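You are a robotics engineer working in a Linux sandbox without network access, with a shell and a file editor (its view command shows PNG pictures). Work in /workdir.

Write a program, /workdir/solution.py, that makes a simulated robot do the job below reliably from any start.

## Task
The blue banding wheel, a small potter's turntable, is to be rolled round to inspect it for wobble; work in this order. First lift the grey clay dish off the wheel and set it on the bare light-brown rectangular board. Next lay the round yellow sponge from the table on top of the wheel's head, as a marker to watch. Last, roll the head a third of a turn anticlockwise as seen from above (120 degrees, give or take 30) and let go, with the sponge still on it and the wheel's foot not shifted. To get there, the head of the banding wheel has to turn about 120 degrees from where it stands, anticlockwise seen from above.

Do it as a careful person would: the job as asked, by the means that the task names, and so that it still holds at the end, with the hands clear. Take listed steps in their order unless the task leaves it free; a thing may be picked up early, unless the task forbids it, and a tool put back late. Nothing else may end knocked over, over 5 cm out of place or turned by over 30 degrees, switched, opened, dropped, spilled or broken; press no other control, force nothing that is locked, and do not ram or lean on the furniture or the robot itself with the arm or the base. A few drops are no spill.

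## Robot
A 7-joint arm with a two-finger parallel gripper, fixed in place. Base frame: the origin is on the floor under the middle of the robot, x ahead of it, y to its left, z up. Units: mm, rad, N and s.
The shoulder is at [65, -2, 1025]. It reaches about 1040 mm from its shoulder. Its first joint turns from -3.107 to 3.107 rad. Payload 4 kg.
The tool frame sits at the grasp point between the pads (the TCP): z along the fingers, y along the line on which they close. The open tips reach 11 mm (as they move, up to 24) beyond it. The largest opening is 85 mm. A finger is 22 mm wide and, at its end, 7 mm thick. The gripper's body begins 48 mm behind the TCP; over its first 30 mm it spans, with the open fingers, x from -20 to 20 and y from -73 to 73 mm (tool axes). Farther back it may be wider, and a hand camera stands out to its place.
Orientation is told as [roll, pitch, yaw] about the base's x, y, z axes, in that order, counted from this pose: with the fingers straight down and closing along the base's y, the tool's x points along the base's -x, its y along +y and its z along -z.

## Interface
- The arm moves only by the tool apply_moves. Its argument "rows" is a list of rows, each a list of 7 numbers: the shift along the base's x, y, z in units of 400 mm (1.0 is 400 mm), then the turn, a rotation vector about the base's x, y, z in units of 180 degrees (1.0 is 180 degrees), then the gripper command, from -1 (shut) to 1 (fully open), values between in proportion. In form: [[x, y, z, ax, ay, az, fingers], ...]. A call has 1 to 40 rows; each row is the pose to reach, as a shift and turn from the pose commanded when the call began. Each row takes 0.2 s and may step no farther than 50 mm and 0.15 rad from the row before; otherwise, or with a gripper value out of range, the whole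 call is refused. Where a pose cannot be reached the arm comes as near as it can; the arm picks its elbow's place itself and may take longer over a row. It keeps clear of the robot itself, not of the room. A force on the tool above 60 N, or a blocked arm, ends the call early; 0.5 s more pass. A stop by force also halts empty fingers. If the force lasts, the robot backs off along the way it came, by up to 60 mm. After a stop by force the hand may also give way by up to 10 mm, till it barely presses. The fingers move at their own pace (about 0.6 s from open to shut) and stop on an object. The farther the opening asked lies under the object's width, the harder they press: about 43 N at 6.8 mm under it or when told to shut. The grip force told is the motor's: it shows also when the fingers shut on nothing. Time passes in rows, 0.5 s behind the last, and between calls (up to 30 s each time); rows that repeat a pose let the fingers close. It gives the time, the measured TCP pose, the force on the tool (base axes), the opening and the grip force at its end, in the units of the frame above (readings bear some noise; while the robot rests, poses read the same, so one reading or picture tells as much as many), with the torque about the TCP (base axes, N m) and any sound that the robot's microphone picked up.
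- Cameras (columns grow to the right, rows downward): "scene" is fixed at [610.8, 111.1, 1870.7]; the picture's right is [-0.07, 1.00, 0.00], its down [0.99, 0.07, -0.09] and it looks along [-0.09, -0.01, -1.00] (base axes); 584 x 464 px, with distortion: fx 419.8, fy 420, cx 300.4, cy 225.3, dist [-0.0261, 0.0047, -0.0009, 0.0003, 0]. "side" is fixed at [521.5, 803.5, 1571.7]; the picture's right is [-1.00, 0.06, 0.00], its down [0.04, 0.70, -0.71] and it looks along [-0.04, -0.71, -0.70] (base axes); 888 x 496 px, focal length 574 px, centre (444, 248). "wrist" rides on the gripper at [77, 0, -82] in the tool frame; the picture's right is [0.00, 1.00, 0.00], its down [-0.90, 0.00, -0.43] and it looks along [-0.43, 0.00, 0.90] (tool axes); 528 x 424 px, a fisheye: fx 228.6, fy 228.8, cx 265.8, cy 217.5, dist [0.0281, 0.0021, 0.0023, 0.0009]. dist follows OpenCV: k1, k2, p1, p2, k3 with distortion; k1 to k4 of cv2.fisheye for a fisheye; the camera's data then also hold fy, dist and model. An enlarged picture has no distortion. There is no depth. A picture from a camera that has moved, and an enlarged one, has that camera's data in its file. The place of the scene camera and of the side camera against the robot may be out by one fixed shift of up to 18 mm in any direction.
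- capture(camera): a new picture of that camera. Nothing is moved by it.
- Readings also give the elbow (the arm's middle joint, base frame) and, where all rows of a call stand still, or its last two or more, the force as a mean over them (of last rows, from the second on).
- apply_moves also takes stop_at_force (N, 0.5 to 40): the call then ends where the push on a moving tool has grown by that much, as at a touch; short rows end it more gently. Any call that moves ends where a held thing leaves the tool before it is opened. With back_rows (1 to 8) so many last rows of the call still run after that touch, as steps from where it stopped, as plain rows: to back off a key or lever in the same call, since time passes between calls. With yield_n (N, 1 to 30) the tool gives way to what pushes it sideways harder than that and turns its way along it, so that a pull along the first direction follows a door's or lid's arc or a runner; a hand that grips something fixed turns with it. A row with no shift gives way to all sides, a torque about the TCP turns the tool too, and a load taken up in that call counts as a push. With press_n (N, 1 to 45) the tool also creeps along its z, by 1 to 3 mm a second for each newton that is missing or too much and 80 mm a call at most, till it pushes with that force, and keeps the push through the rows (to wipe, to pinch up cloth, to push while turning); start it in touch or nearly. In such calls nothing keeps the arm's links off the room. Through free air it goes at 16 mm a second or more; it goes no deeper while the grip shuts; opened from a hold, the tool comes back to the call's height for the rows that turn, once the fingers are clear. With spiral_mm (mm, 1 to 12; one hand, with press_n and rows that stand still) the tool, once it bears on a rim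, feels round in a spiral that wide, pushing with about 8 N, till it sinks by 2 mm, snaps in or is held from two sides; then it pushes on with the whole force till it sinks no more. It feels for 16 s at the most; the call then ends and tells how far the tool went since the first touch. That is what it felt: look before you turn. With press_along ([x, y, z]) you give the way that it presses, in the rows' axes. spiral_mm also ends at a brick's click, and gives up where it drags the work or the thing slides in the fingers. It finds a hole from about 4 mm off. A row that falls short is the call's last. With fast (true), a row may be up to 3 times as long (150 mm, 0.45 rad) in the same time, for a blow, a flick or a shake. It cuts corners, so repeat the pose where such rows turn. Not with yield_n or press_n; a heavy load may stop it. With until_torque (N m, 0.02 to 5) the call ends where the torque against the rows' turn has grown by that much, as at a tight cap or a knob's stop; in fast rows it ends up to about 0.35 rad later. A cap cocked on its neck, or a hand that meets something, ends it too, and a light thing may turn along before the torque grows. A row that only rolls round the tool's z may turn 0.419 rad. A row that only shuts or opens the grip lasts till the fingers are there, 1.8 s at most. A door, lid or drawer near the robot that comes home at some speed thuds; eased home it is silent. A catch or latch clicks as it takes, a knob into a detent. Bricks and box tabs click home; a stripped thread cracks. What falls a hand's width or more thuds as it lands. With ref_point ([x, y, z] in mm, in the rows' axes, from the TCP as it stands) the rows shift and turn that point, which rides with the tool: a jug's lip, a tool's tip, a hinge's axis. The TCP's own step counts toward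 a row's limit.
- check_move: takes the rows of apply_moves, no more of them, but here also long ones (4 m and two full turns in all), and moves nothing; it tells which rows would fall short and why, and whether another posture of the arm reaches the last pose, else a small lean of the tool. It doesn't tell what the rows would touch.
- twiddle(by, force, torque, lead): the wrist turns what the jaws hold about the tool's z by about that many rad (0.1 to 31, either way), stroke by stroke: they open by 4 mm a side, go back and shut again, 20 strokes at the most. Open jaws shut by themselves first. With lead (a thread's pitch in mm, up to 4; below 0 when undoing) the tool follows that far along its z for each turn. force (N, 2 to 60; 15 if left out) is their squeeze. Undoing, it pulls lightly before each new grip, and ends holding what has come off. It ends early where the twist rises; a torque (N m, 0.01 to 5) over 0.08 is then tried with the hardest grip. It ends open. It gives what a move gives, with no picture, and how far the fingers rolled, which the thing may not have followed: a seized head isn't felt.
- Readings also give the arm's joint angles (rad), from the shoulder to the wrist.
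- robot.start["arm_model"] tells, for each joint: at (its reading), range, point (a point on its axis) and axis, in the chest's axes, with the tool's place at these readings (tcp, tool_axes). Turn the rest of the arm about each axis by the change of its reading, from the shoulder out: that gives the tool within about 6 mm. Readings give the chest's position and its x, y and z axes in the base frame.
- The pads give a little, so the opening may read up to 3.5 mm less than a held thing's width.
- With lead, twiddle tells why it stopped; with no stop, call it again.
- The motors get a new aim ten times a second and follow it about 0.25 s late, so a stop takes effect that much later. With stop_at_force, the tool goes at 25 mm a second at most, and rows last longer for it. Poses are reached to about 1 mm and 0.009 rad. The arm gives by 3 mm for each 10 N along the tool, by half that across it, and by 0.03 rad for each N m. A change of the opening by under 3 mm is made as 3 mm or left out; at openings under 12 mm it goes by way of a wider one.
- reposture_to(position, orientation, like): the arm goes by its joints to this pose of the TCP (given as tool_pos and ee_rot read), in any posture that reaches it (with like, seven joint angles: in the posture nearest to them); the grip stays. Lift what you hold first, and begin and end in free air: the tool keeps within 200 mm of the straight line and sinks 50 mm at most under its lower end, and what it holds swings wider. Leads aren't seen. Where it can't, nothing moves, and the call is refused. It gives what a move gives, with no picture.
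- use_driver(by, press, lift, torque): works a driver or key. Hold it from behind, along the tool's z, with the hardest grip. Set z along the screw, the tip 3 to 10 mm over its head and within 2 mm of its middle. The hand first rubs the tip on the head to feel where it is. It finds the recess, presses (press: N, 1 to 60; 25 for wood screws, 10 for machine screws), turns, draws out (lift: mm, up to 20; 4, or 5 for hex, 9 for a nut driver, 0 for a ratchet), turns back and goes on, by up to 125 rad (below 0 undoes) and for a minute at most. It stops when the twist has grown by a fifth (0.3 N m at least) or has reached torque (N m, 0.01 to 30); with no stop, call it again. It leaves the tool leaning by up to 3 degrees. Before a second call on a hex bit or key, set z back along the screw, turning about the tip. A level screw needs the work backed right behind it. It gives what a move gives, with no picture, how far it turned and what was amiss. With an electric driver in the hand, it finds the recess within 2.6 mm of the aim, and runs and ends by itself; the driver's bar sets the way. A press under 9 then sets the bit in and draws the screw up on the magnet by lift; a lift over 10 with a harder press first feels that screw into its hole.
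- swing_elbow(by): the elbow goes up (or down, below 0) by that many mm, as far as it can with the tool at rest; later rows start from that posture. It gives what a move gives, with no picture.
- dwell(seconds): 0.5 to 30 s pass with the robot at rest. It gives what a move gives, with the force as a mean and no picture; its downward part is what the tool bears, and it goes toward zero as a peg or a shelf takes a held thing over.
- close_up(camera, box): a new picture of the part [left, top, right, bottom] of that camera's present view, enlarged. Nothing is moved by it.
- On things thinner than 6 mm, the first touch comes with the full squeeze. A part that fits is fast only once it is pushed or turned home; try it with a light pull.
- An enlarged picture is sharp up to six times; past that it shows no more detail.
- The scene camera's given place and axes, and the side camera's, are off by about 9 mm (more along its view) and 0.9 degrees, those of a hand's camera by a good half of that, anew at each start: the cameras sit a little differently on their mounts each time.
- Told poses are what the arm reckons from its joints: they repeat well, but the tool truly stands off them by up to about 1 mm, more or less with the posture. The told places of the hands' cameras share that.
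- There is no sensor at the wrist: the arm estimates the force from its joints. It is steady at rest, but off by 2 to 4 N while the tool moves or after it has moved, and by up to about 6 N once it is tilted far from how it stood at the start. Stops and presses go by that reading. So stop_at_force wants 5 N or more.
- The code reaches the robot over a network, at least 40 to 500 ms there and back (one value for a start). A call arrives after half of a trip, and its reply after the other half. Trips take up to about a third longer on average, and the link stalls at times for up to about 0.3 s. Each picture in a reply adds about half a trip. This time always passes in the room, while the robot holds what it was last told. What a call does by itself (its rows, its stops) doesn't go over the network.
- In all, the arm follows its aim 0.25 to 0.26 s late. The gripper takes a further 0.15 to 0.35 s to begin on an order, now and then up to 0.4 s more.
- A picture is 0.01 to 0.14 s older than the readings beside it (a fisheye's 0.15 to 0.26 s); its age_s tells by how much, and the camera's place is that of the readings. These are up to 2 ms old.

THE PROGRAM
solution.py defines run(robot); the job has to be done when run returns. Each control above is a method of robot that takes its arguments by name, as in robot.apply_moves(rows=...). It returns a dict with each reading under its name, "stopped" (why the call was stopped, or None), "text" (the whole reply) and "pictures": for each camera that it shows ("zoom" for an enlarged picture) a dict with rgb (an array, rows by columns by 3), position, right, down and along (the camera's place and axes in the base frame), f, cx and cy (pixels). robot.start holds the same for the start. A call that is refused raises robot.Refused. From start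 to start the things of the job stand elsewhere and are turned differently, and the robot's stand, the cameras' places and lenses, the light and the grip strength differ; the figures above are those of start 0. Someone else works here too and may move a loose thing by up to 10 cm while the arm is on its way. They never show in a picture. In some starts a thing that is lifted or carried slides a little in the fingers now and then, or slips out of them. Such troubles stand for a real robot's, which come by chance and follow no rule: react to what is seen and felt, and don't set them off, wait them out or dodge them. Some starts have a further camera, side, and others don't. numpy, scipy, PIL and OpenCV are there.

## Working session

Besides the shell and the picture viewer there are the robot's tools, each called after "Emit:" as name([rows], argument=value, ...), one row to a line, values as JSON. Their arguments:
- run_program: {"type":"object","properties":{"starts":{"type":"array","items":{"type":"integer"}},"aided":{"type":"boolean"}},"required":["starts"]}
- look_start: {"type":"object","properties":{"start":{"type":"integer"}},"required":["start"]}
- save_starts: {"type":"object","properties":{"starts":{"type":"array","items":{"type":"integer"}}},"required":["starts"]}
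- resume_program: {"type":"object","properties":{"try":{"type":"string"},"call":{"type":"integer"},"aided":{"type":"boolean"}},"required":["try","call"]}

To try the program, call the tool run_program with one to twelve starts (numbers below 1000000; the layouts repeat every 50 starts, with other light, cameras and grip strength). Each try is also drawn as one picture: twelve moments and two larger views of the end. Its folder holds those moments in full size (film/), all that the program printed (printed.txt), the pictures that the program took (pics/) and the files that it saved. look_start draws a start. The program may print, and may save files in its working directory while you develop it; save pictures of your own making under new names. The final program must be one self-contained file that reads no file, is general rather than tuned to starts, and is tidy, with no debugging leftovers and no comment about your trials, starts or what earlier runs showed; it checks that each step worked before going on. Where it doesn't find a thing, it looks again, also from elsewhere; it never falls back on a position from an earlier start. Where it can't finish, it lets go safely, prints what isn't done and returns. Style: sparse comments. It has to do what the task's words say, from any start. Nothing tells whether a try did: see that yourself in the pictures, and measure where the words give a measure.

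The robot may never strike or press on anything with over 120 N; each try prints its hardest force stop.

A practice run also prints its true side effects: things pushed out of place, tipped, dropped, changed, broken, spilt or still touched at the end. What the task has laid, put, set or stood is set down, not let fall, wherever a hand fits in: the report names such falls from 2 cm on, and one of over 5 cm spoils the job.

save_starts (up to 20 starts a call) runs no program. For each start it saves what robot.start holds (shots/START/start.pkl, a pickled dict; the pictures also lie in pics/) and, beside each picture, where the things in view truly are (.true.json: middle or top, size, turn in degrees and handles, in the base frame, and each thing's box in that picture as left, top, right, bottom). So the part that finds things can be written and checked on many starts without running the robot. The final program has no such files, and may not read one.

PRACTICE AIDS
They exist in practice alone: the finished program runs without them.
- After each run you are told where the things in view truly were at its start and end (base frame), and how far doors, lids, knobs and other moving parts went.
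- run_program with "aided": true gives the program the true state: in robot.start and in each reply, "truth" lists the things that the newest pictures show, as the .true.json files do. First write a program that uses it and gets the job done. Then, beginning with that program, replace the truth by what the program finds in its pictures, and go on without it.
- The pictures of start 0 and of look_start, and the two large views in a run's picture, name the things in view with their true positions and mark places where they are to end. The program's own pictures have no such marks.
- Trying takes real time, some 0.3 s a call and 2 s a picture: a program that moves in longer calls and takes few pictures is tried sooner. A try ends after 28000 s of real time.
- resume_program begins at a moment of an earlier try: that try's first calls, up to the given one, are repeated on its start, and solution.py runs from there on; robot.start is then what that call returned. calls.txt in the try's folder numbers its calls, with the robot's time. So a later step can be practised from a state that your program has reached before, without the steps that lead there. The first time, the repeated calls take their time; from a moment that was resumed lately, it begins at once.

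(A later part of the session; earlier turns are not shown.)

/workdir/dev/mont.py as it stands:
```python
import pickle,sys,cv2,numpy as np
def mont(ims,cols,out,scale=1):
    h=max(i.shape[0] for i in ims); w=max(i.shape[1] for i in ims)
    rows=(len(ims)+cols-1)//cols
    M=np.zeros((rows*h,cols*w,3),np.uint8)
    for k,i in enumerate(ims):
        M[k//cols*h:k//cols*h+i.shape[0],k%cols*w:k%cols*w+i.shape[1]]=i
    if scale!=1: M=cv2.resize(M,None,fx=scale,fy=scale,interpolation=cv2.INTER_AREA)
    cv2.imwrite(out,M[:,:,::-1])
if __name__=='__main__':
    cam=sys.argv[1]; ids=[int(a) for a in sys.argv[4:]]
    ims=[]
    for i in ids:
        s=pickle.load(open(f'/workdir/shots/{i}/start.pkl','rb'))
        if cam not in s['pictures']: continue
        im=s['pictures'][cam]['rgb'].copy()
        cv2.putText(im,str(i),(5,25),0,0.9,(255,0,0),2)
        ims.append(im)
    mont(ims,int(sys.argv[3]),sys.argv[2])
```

View /workdir/dev/m1.png

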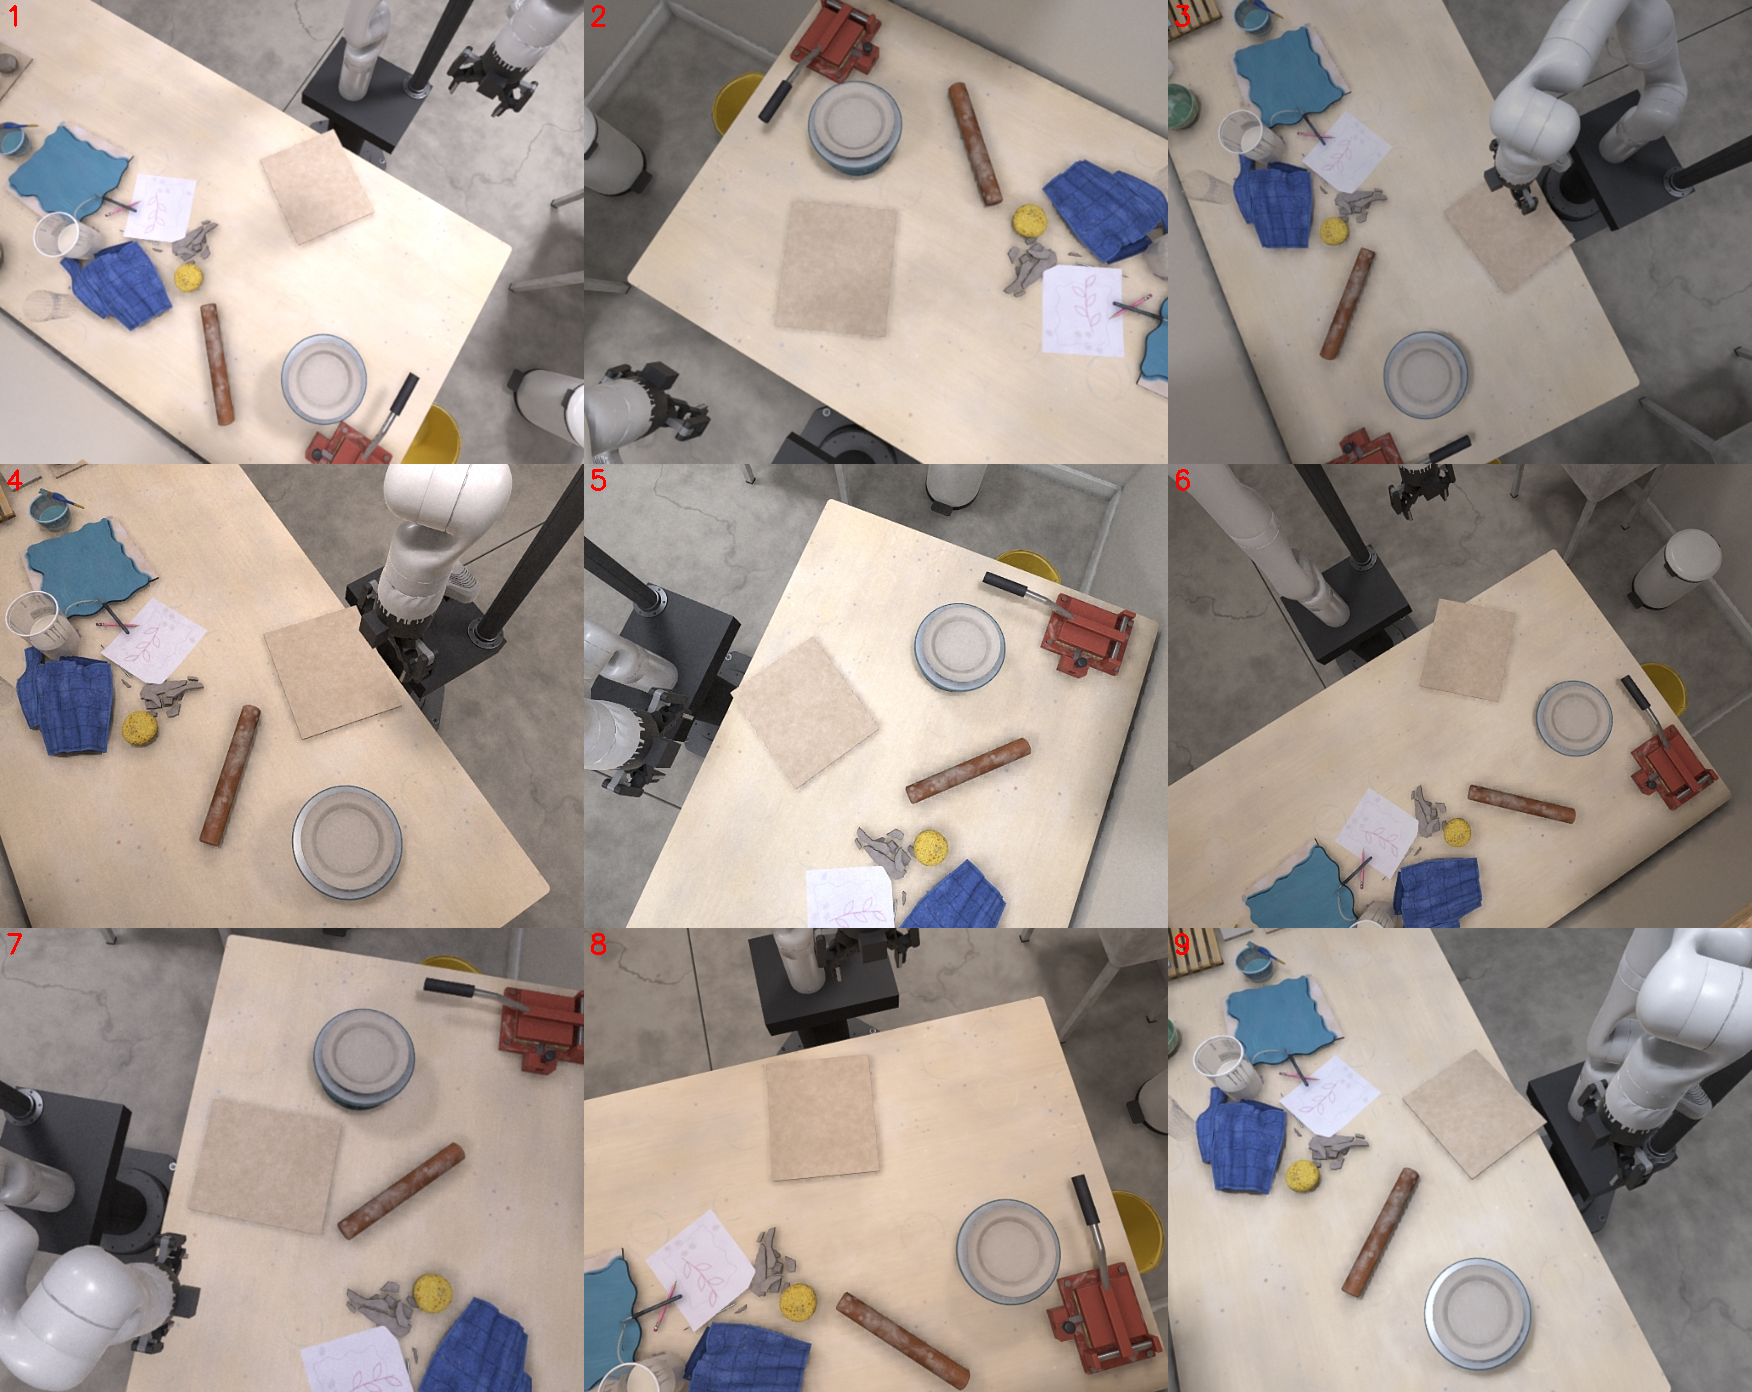

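View /workdir/dev/m2.png

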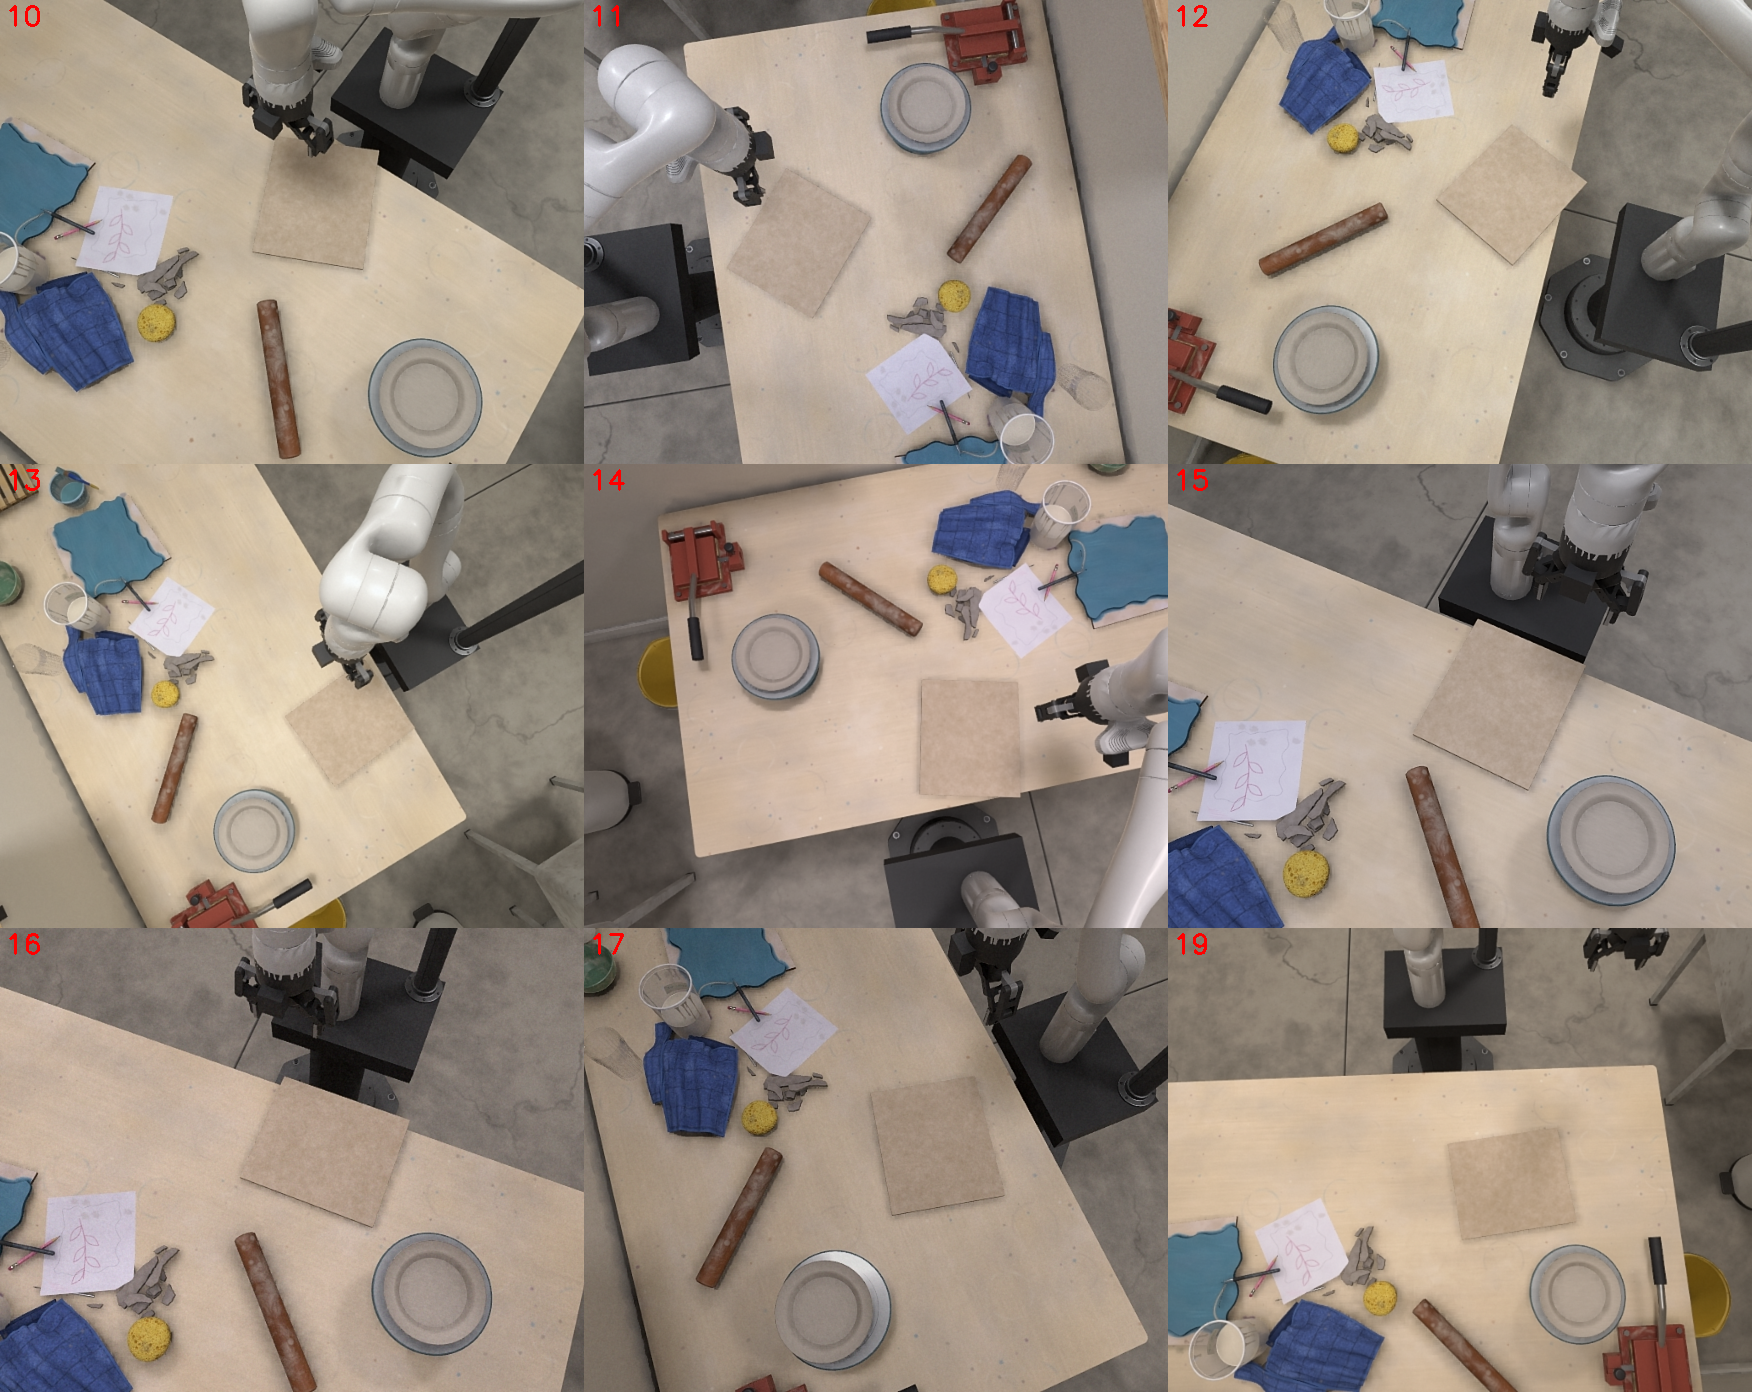

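View /workdir/dev/m3.png

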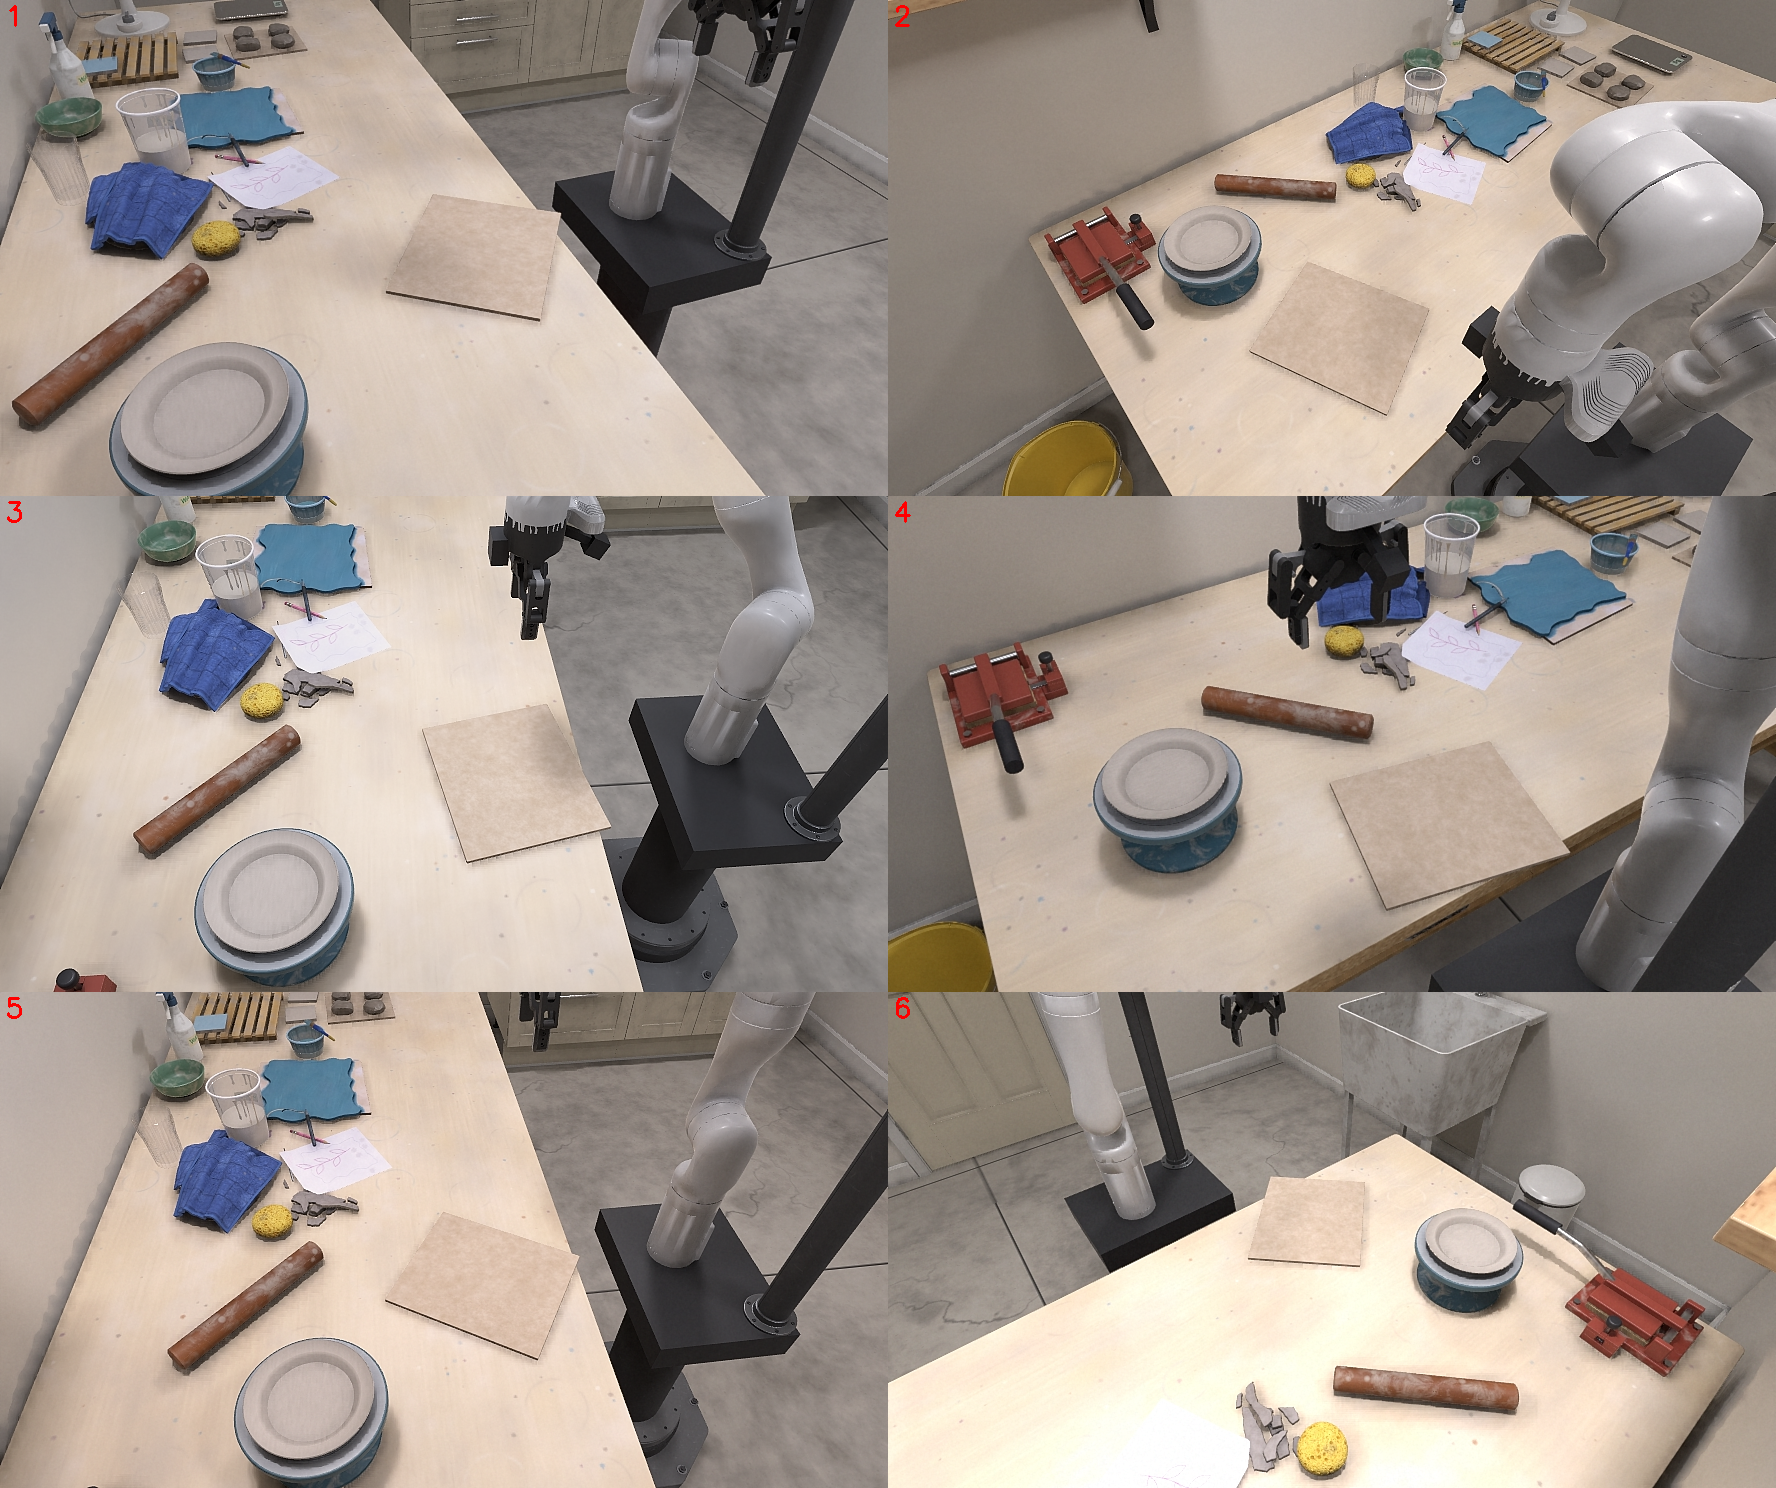

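```bash
cd /workdir; cat > dev/lib0.py <<'E'
import numpy as np, cv2, pickle
from scipy.spatial.transform import Rotation as Rot
R0=np.diag([-1.,1,-1])
def rot_of(e): return Rot.from_euler('xyz',e).as_matrix()@R0
def eul_of(R): return Rot.from_matrix(R@R0.T).as_euler('xyz')
def unit(v): v=np.array(v,float); return v/np.linalg.norm(v)
def frame(z,y):
    z=unit(z); y=np.array(y,float); y=unit(y-z*(y@z)); return np.stack([np.cross(y,z),y,z],1)
def project(cam,P):
    P=np.atleast_2d(np.array(P,float))-cam['position']
    x,y,z=P@cam['right'],P@cam['down'],P@cam['along']
    d=cam.get('dist')
    if cam.get('model')=='fisheye':
        r=np.hypot(x,y)+1e-9; t=np.arctan2(r,z); t2=t*t
        s=t*(1+t2*(d[0]+t2*(d[1]+t2*(d[2]+t2*d[3]))))/r
        u,v=x*s,y*s
    else:
        u,v=x/z,y/z
        if d is not None:
            r2=u*u+v*v; k=1+r2*(d[0]+r2*(d[1]+r2*d[4]))
            u,v=u*k+2*d[2]*u*v+d[3]*(r2+2*u*u), v*k+d[2]*(r2+2*v*v)+2*d[3]*u*v
    return np.stack([cam['cx']+cam['f']*u,cam['cy']+cam.get('fy',cam['f'])*v],1)
class Arm:
    def __init__(s,robot):
        s.r=robot; s.last=robot.start; s.g=min(1,robot.start['finger_gap']/42.5-1); s.n=0
    @property
    def p(s): return np.array(s.last['tool_pos'],float)
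    @property
    def R(s): return rot_of(s.last['ee_rot'])
    def say(s,tag=''):
        l=s.last
        print(tag,'t',l['t'],'pos',l['tool_pos'],'rot',l['ee_rot'],'F',l['ft_force'],'T',l['ft_torque'],'gap',l['finger_gap'],l['finger_force'],'q',l['joint angles'],'stop',l['stopped'],l.get('sound'))
    def rows(s,p,R,g,step=40,astep=0.12):
        d=np.array(p,float)-s.p; w=Rot.from_matrix(R@s.R.T).as_rotvec()
        n=int(max(1,np.ceil(np.linalg.norm(d)/step),np.ceil(np.linalg.norm(w)/astep)))
        n=min(n,40)
        return [list(d*k/n/400)+list(w*k/n/np.pi)+[g] for k in range(1,n+1)]
    def go(s,p=None,R=None,gap=None,step=40,hold=0,**kw):
        if gap is not None: s.g=gap/42.5-1
        rows=s.rows(s.p if p is None else p,s.R if R is None else R,s.g,step)
        rows+= [rows[-1]]*hold
        s.last=s.r.apply_moves(rows=[[float(x) for x in r] for r in rows],**kw); s.say('go'); return s.last
    def zoom(s,camname,cam,P,half,tag):
        c=project(cam,P)[0]
        h,w=cam['rgb'].shape[:2]
        box=[int(max(0,c[0]-half)),int(max(0,c[1]-half)),int(min(w,c[0]+half)),int(min(h,c[1]+half))]
        z=s.r.close_up(camera=camname,box=box)['pictures']['zoom']
        s.save(z,tag); return z
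    def save(s,pic,tag):
        cv2.imwrite(f'my_{tag}.png',pic['rgb'][:,:,::-1]); pickle.dump(pic,open(f'my_{tag}.pkl','wb'))
    def cap(s,cam,tag):
        r=s.r.capture(camera=cam); s.cap_reply=r; p=r['pictures'][cam]; s.save(p,tag); return p
def truth(rep,name):
    return [t for t in rep['truth'] if t['name']==name][0]
E
cat dev/lib0.py > solution.py; cat >> solution.py <<'E'
def run(robot):
    a=Arm(robot)
    print(robot.start['truth'])
    T=robot.start['truth']
    if isinstance(T,dict): robot.start['truth']=T=T.get('things',T)
    c=np.array(truth(robot.start,'clay dish')['centre']); sp=np.array(truth(robot.start,'round sponge')['centre'])
    P=robot.start['pictures']
    a.zoom('scene',P['scene'],c,55,'scene_dish')
    a.zoom('side',P['side'],c,95,'side_dish')
    a.zoom('scene',P['scene'],sp,45,'scene_sponge')
    a.zoom('side',P['side'],sp,45,'side_sponge')
    r=a.go([c[0]-150,c[1],1100],R0)
    print(r['text']); print(r.keys(), list(r.get('pictures',{})))
    w=a.cap('wrist','w1'); a.zoom('wrist',w,c,100,'w1z')
    u=unit([1,0.5,0])
    R=frame(u+[0,0,-0.15],[0,0,1])
    p=c-u*170; 
    print(robot.check_move(rows=[[float(x) for x in r] for r in a.rows(p+[0,0,150],R,1)])['text'])
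    a.go(p+[0,0,150],R,gap=20)
    a.go(p+[0,0,-10],R,stop_at_force=15)
    w=a.cap('wrist','w2'); a.zoom('wrist',w,c,110,'w2z')
    a.cap('side','s2'); a.cap('scene','sc2')
    a.go(p+[0,0,150],R)
E
```

```text
(no output)
```

Emit:
run_program(starts=[0], aided=true)

```text
start 0: the program ran to its end; ended at 19 s after 15 calls; force stops 0; side effects: none; picture: runs/002_start0/film.png
truly, at the start (base frame, mm): clay dish middle [700.0, 396.0, 892.0], turned -90.0 degrees; spare board middle [508.0, 63.0, 783.0], turned -177.0 degrees; round sponge middle [881.0, -120.0, 798.0]; banding wheel top [700.0, 396.0, 880.0], turned -90.0 degrees; head of the banding wheel middle [700.0, 396.0, 871.0], turned to -0.0 degrees (shut 0.0, open 360.0)
truly, at the end (base frame, mm): clay dish middle [700.0, 396.0, 892.0], turned -90.0 degrees; spare board middle [508.0, 63.0, 783.0], turned -177.0 degrees; round sponge middle [881.0, -120.0, 798.0]; banding wheel top [700.0, 396.0, 880.0], turned -90.0 degrees; head of the banding wheel middle [700.0, 396.0, 871.0], turned to -0.0 degrees (shut 0.0, open 360.0); banding wheel middle [700.0, 396.0, 811.0], turned -90.0 degrees; rolling pin middle [824.0, 152.0, 801.0], turned 44.0 degrees
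truly, parts that move: head of the banding wheel turns from 0 (shut) to 360 (open) degrees: -0 at the start, -0 to -0 on the way, -0 at the end
[{'name': 'clay dish', 'centre': [700.0, 396.0, 892.0], 'size': [170.0, 170.0, 24.0], 'yaw': -90.0, 'tilt': 0, 'foot_top_z': [880.0, 904.0]}, {'name': 'spare board', 'centre': [508.0, 63.0, 783.0], 'size': [280.0, 240.0, 7.0], 'yaw': -177.0, 'tilt': 0, 'foot_top_z': [780.0, 787.0]}, {'name': 'round sponge', 'centre': [881.0, -120.0, 798.0], 'corners': [[913.0, -139.0, 798.0], [897.0, -86.0, 799.0], [846.0, -103.0, 798.0], [865.0, -154.0, 798.0]], 'top_z': 817.0}, {'name': 'banding wheel', 'top': [700.0, 396.0, 880.0], 'size': [140.0, 140.0], 'yaw': -90.0}, {'name': 'head of the banding wheel', 'centre': [700.0, 396.0, 871.0], 'handles': [[598.0, 396.0, 874.0]], 'moves': 'turns', 'axis': [0.0, 0.0, 1.0], 'pivot': [700.0, 396.0, 860.0], 'now': -0.0, 'shut_open': [0.0, 360.0]}]
go t 4.0 pos [545.7, 394.2, 1100.3] rot [0.004, 0.002, -0.003] F [-1.8, -0.7, 1.2] T [0.08, -0.28, 0.0] gap 85.2 0.0 q [0.684, 0.977, 0.122, 0.093, -0.119, 2.072, 2.464] stop None None
t: 4.0
tool_pos: [545.7, 394.2, 1100.3]
ee_rot: [0.004, 0.002, -0.003]
ft_force: [-1.8, -0.7, 1.2]
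ft_torque: [0.08, -0.28, 0.0]
finger_gap: 85.2
finger_force: 0.0
joint angles: [0.684, 0.977, 0.122, 0.093, -0.119, 2.072, 2.464]
elbow: [334.0, 217.1, 1259.1]
out of reach, approached as far as the arm can: row 9 (row 9: joint 6 at its end (1 is at the shoulder); short by 5.0 mm and 0.0 rad)
joints allow a turn about the tool's z of: [5.411, -0.524]
chest position: [0.0, -0.1, 1024.8]
chest axes: [[1.0, 0.0, 0.0], [0.0, 1.0, 0.0], [0.0, 0.0, 1.0]]
dict_keys(['stopped', 'text', 't', 'tool_pos', 'ee_rot', 'ft_force', 'ft_torque', 'finger_gap', 'finger_force', 'joint angles', 'elbow', 'out of reach, approached as far as the arm can', "joints allow a turn about the tool's z of", 'chest position', 'chest axes', 'truth', 'pictures']) []
every row is in reach
go t 9.1 pos [546.7, 319.7, 1042.5] rot [1.417, -0.002, -1.106] F [-1.2, 1.1, 1.5] T [-0.14, 0.07, 0.19] gap 19.5 0.0 q [0.328, 0.567, -0.501, 2.374, -0.342, -1.255, 1.908] stop None None
go t 16.2 pos [548.0, 320.5, 882.4] rot [1.419, -0.004, -1.106] F [-1.7, 1.1, 2.7] T [-0.2, 0.03, 0.23] gap 19.5 0.0 q [0.435, 1.108, -0.346, 2.346, -0.171, -1.749, 1.833] stop None None
go t 18.7 pos [547.6, 319.6, 1042.6] rot [1.429, 0.002, -1.117] F [-0.5, 2.9, 2.5] T [-0.19, 0.1, -0.12] gap 19.5 0.0 q [0.339, 0.579, -0.499, 2.374, -0.353, -1.283, 1.906] stop None None
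```

```bash
cd /workdir; ls -R runs/002_start0; cat runs/002_start0/calls.txt | cut -c1-200
```

```text
runs/002_start0:
calls.txt
film
film.png
my_s2.pkl
my_s2.png
my_sc2.pkl
my_sc2.png
my_scene_dish.pkl
my_scene_dish.png
my_scene_sponge.pkl
my_scene_sponge.png
my_side_dish.pkl
my_side_dish.png
my_side_sponge.pkl
my_side_sponge.png
my_w1.pkl
my_w1.png
my_w1z.pkl
my_w1z.png
my_w2.pkl
my_w2.png
my_w2z.pkl
my_w2z.png
pics
printed.txt
solution.py

runs/002_start0/film:
00_0s.png
01_0s.png
02_9s.png
03_9s.png
04_9s.png
05_16s.png
06_16s.png
07_17s.png
08_17s.png
09_17s.png
10_19s.png
11_19s.png

runs/002_start0/pics:
000_scene.json
000_scene.png
000_side.json
000_side.png
000_wrist.json
000_wrist.png
001_zoom.json
001_zoom.png
002_zoom.json
002_zoom.png
003_zoom.json
003_zoom.png
004_zoom.json
004_zoom.png
006_wrist.json
006_wrist.png
007_zoom.json
007_zoom.png
013_wrist.json
013_wrist.png
014_zoom.json
014_zoom.png
015_side.json
015_side.png
016_scene.json
016_scene.png
1 0.1 s close_up
2 0.4 s close_up
3 0.7 s close_up
4 0.9 s close_up
5 4.0 s apply_moves
6 4.1 s capture
7 4.4 s close_up
8 4.6 s check_move
9 9.1 s apply_moves
10 16.2 s apply_moves
11 16.3 s capture
12 16.6 s close_up
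13 16.8 s capture
14 17.1 s capture
15 18.7 s apply_moves
```

View /workdir/runs/002_start0/film.png

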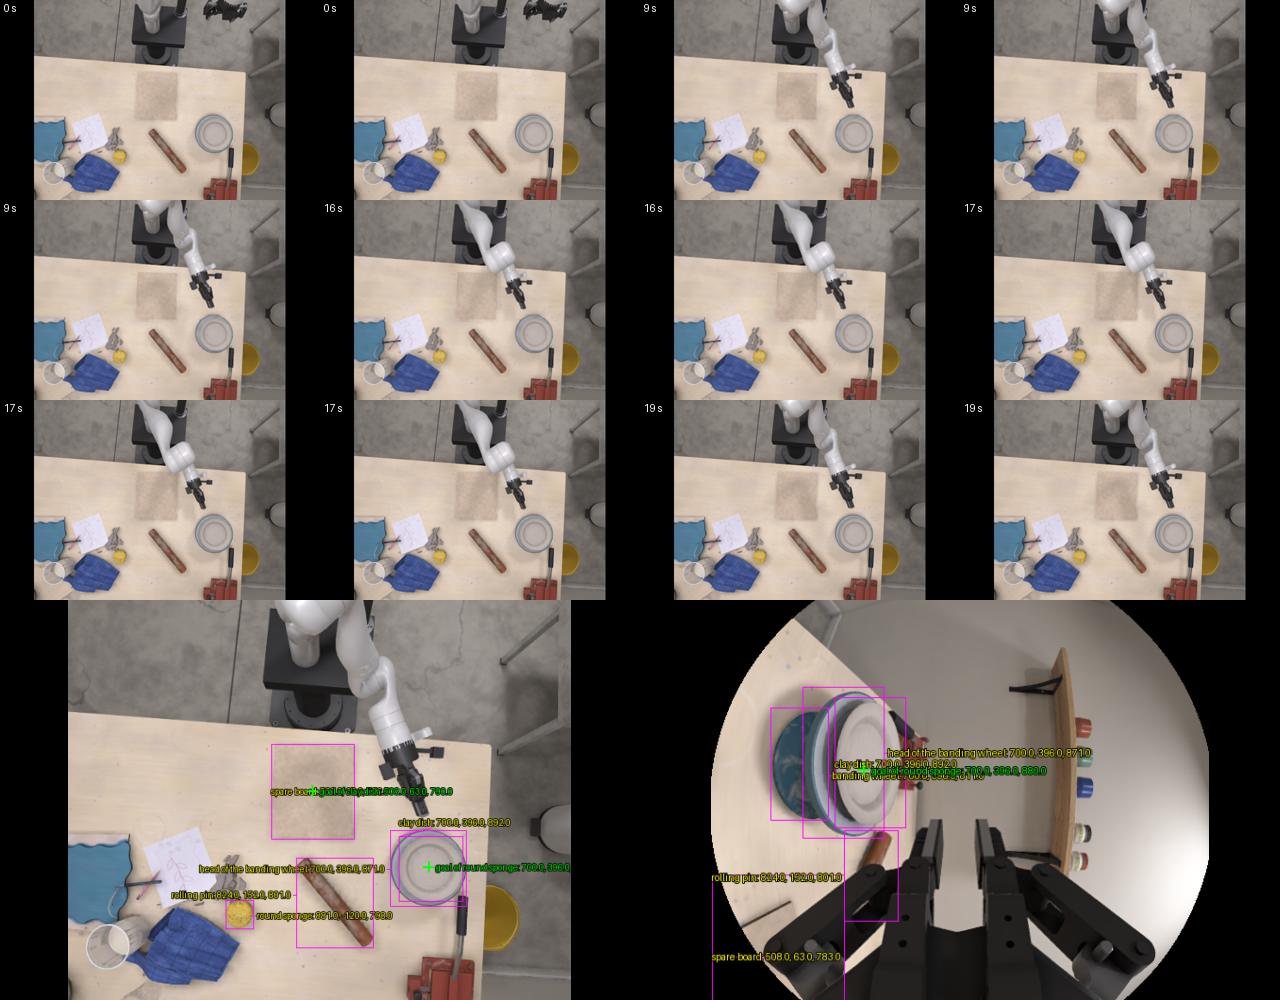

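```bash
cd /workdir/runs/002_start0; python3 - <<'E'
import sys; sys.path.insert(0,'/workdir/dev')
from mont import mont; import cv2,pickle
ims=[pickle.load(open(f'my_{t}.pkl','rb')) for t in ['scene_dish','side_dish','scene_sponge','side_sponge','w1z','w2z']]
for i in ims: print(i['rgb'].shape,{k:v for k,v in i.items() if k!='rgb'})
mont([i['rgb'] for i in ims],3,'/workdir/dev/m1.png')
E
```

```text
(462, 584, 3) {'position': array([ 610.8,  111.1, 1870.7]), 'right': array([-0.0701,  0.9975,  0.    ]), 'down': array([ 0.9933,  0.0698, -0.0917]), 'along': array([-0.0915, -0.0064, -0.9958]), 'f': 1745.4, 'cx': -208.1, 'cy': -127.7, 'age_s': 0.022}
(496, 888, 3) {'position': array([ 521.5,  803.5, 1571.7]), 'right': array([-0.9985,  0.0554,  0.    ]), 'down': array([ 0.039 ,  0.7034, -0.7097]), 'along': array([-0.0393, -0.7086, -0.7045]), 'f': 1499.4, 'cx': 840.8, 'cy': -151.4, 'age_s': 0.041}
(462, 584, 3) {'position': array([ 610.8,  111.1, 1870.7]), 'right': array([-0.0701,  0.9975,  0.    ]), 'down': array([ 0.9933,  0.0698, -0.0917]), 'along': array([-0.0915, -0.0064, -0.9958]), 'f': 2121.6, 'cx': 802.9, 'cy': -479.8, 'age_s': 0.02}
(496, 888, 3) {'position': array([ 521.5,  803.5, 1571.7]), 'right': array([-0.9985,  0.0554,  0.    ]), 'down': array([ 0.039 ,  0.7034, -0.7097]), 'along': array([-0.0393, -0.7086, -0.7045]), 'f': 3165.4, 'cx': 1540.7, 'cy': 479.5, 'age_s': 0.038}
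(528, 528, 3) {'position': array([ 467.3,  394.3, 1181.5]), 'right': array([0.0034, 1.    , 0.0034]), 'down': array([ 0.9031, -0.0045,  0.4294]), 'along': array([ 0.4294,  0.0017, -0.9031]), 'f': 483.8, 'cx': 263.2, 'cy': 116.8, 'age_s': 0.185}
(528, 528, 3) {'position': array([440.5, 353. , 893.7]), 'right': array([0.1342, 0.0701, 0.9885]), 'down': array([ 0.0231, -0.9974,  0.0676]), 'along': array([ 0.9907,  0.0138, -0.1355]), 'f': 431.6, 'cx': 176.5, 'cy': 354.5, 'age_s': 0.187}
```

View /workdir/dev/m1.png

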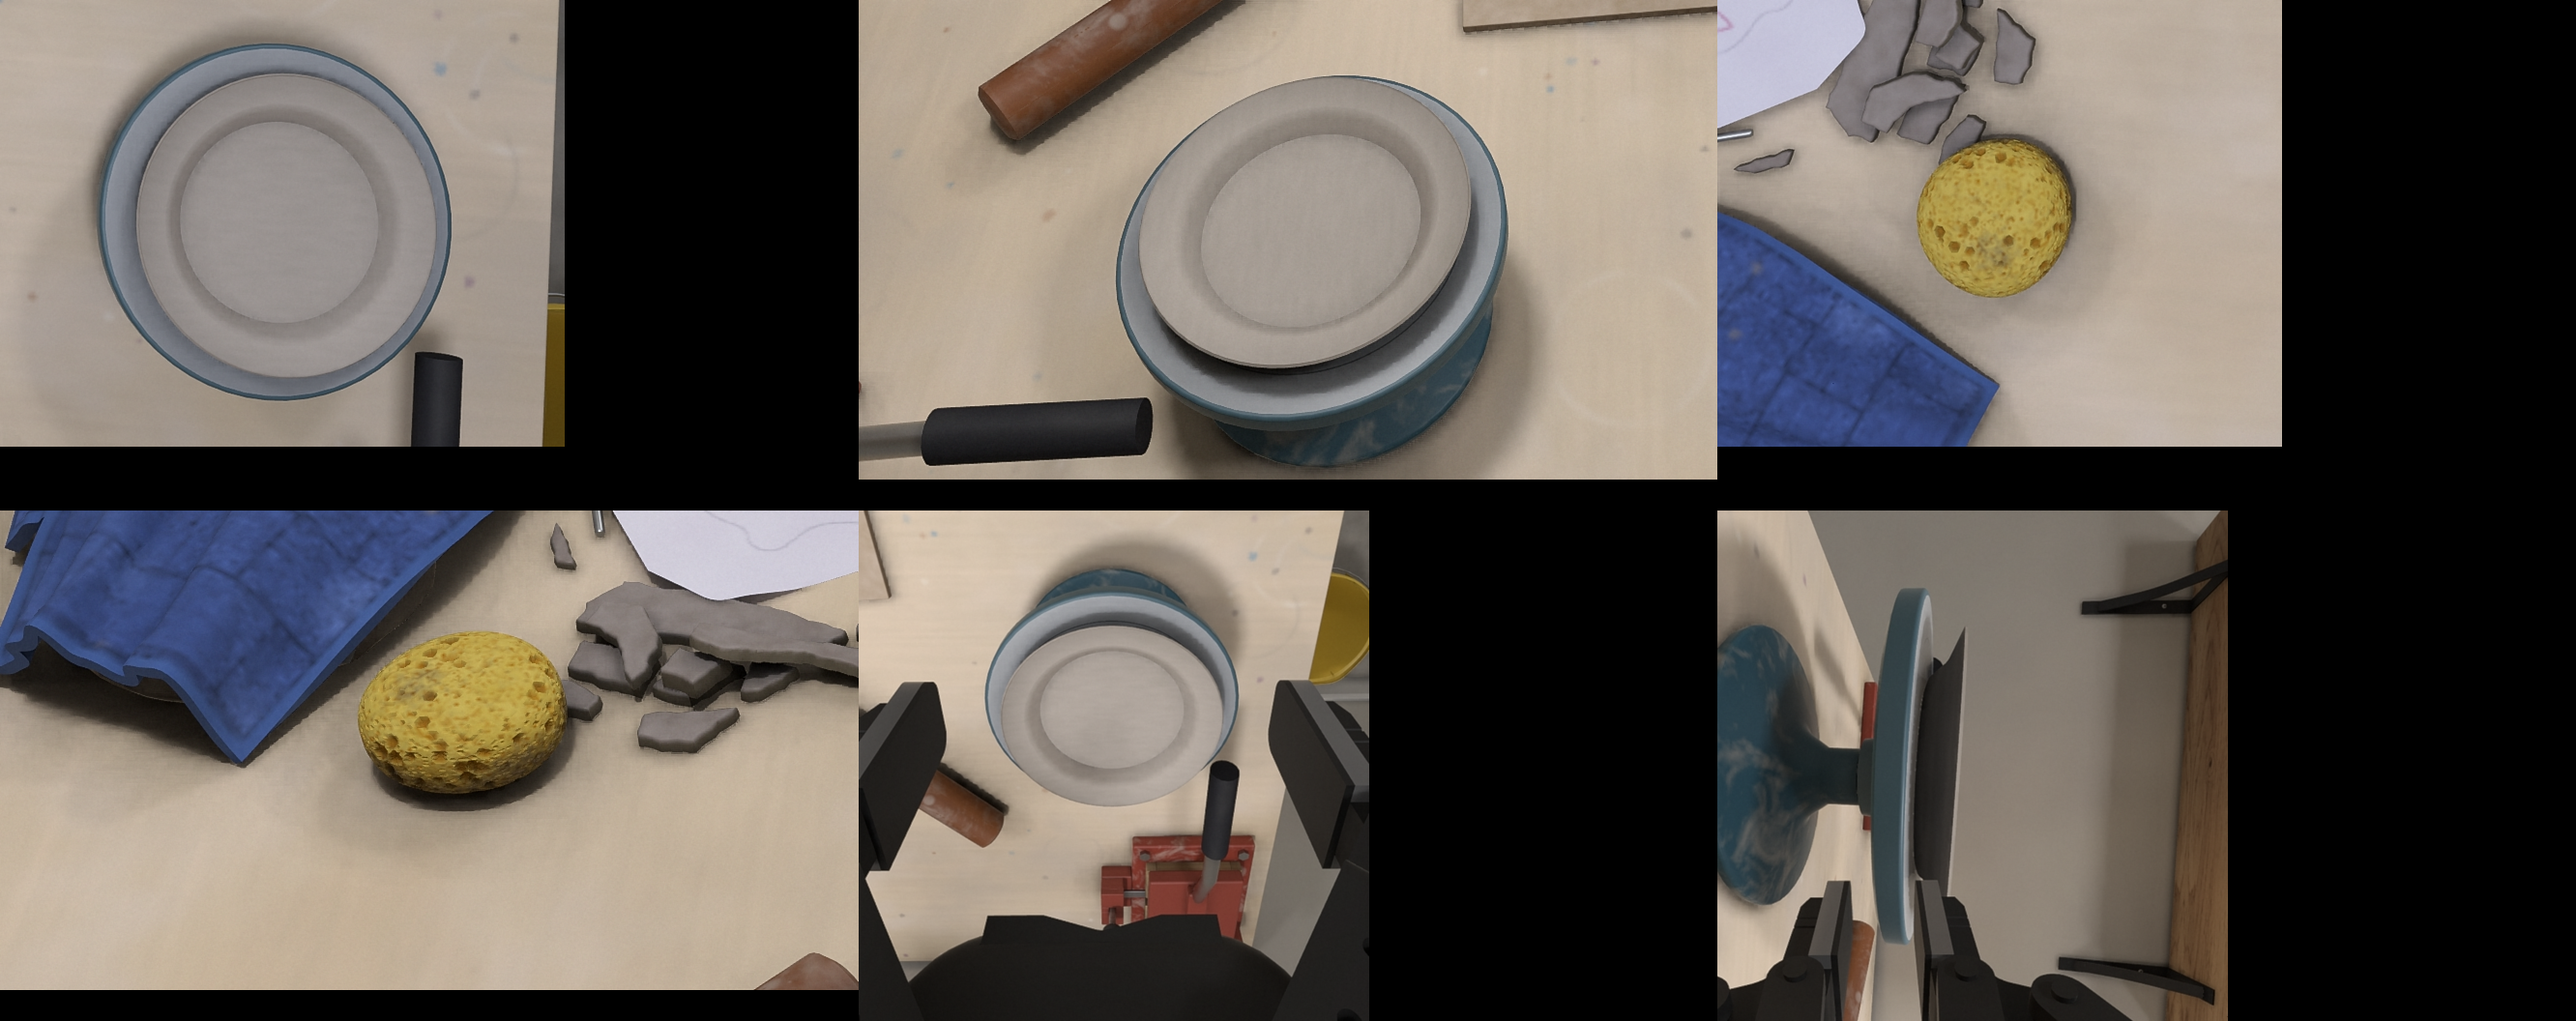

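View /workdir/runs/002_start0/my_s2.png

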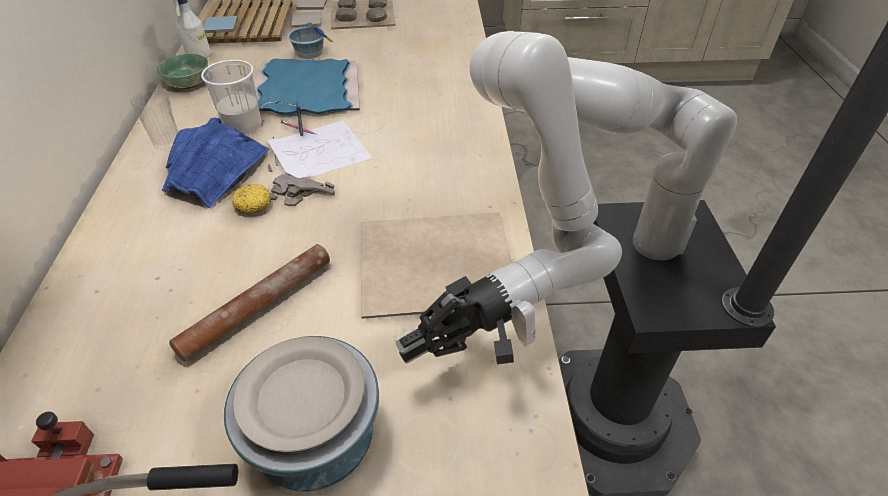

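```bash
cd /workdir/runs/002_start0; python3 - <<'E'
import sys; sys.path.insert(0,'/workdir/dev')
from lib0 import *
cam=pickle.load(open('my_w2z.pkl','rb'))
c=np.array([700,396,0.]); v=c-cam['position']; v[2]=0; v=unit(v); s=np.array([-v[1],v[0],0])
k=6
S,Z=np.meshgrid(np.arange(125,-125,-1/k),np.arange(930,770,-1/k))
P=c+S[...,None]*s+Z[...,None]*np.array([0,0,1.])
uv=project(cam,P.reshape(-1,3)).reshape(*S.shape,2).astype(np.float32)
im=cv2.remap(cam['rgb'],uv[...,0],uv[...,1],cv2.INTER_CUBIC)
im=np.clip(255*(im/255.)**0.7,0,255).astype(np.uint8)
for z in range(780,931,10):
    cv2.line(im,(0,(930-z)*k),(25,(930-z)*k),(255,0,0),1); cv2.putText(im,str(z),(28,(930-z)*k+4),0,0.4,(255,0,0))
for x in range(-120,121,10):
    cv2.line(im,((125-x)*k,0),((125-x)*k,15),(255,0,0),1); cv2.putText(im,str(x),((125-x)*k-10,28),0,0.4,(255,0,0))
cv2.imwrite('/workdir/dev/m1.png',im[:,:,::-1])
cam=pickle.load(open('my_scene_dish.pkl','rb'))
k=4
X,Y=np.meshgrid(np.arange(-120,120,1/k),np.arange(120,-120,-1/k))
P=np.stack([700+X,396+Y,900+0*X],-1)
uv=project(cam,P.reshape(-1,3)).reshape(*X.shape,2).astype(np.float32)
im=cv2.remap(cam['rgb'],uv[...,0],uv[...,1],cv2.INTER_CUBIC)
cv2.imwrite('/workdir/dev/m2.png',im[:,:,::-1])
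E
```

```text
(no output)
```

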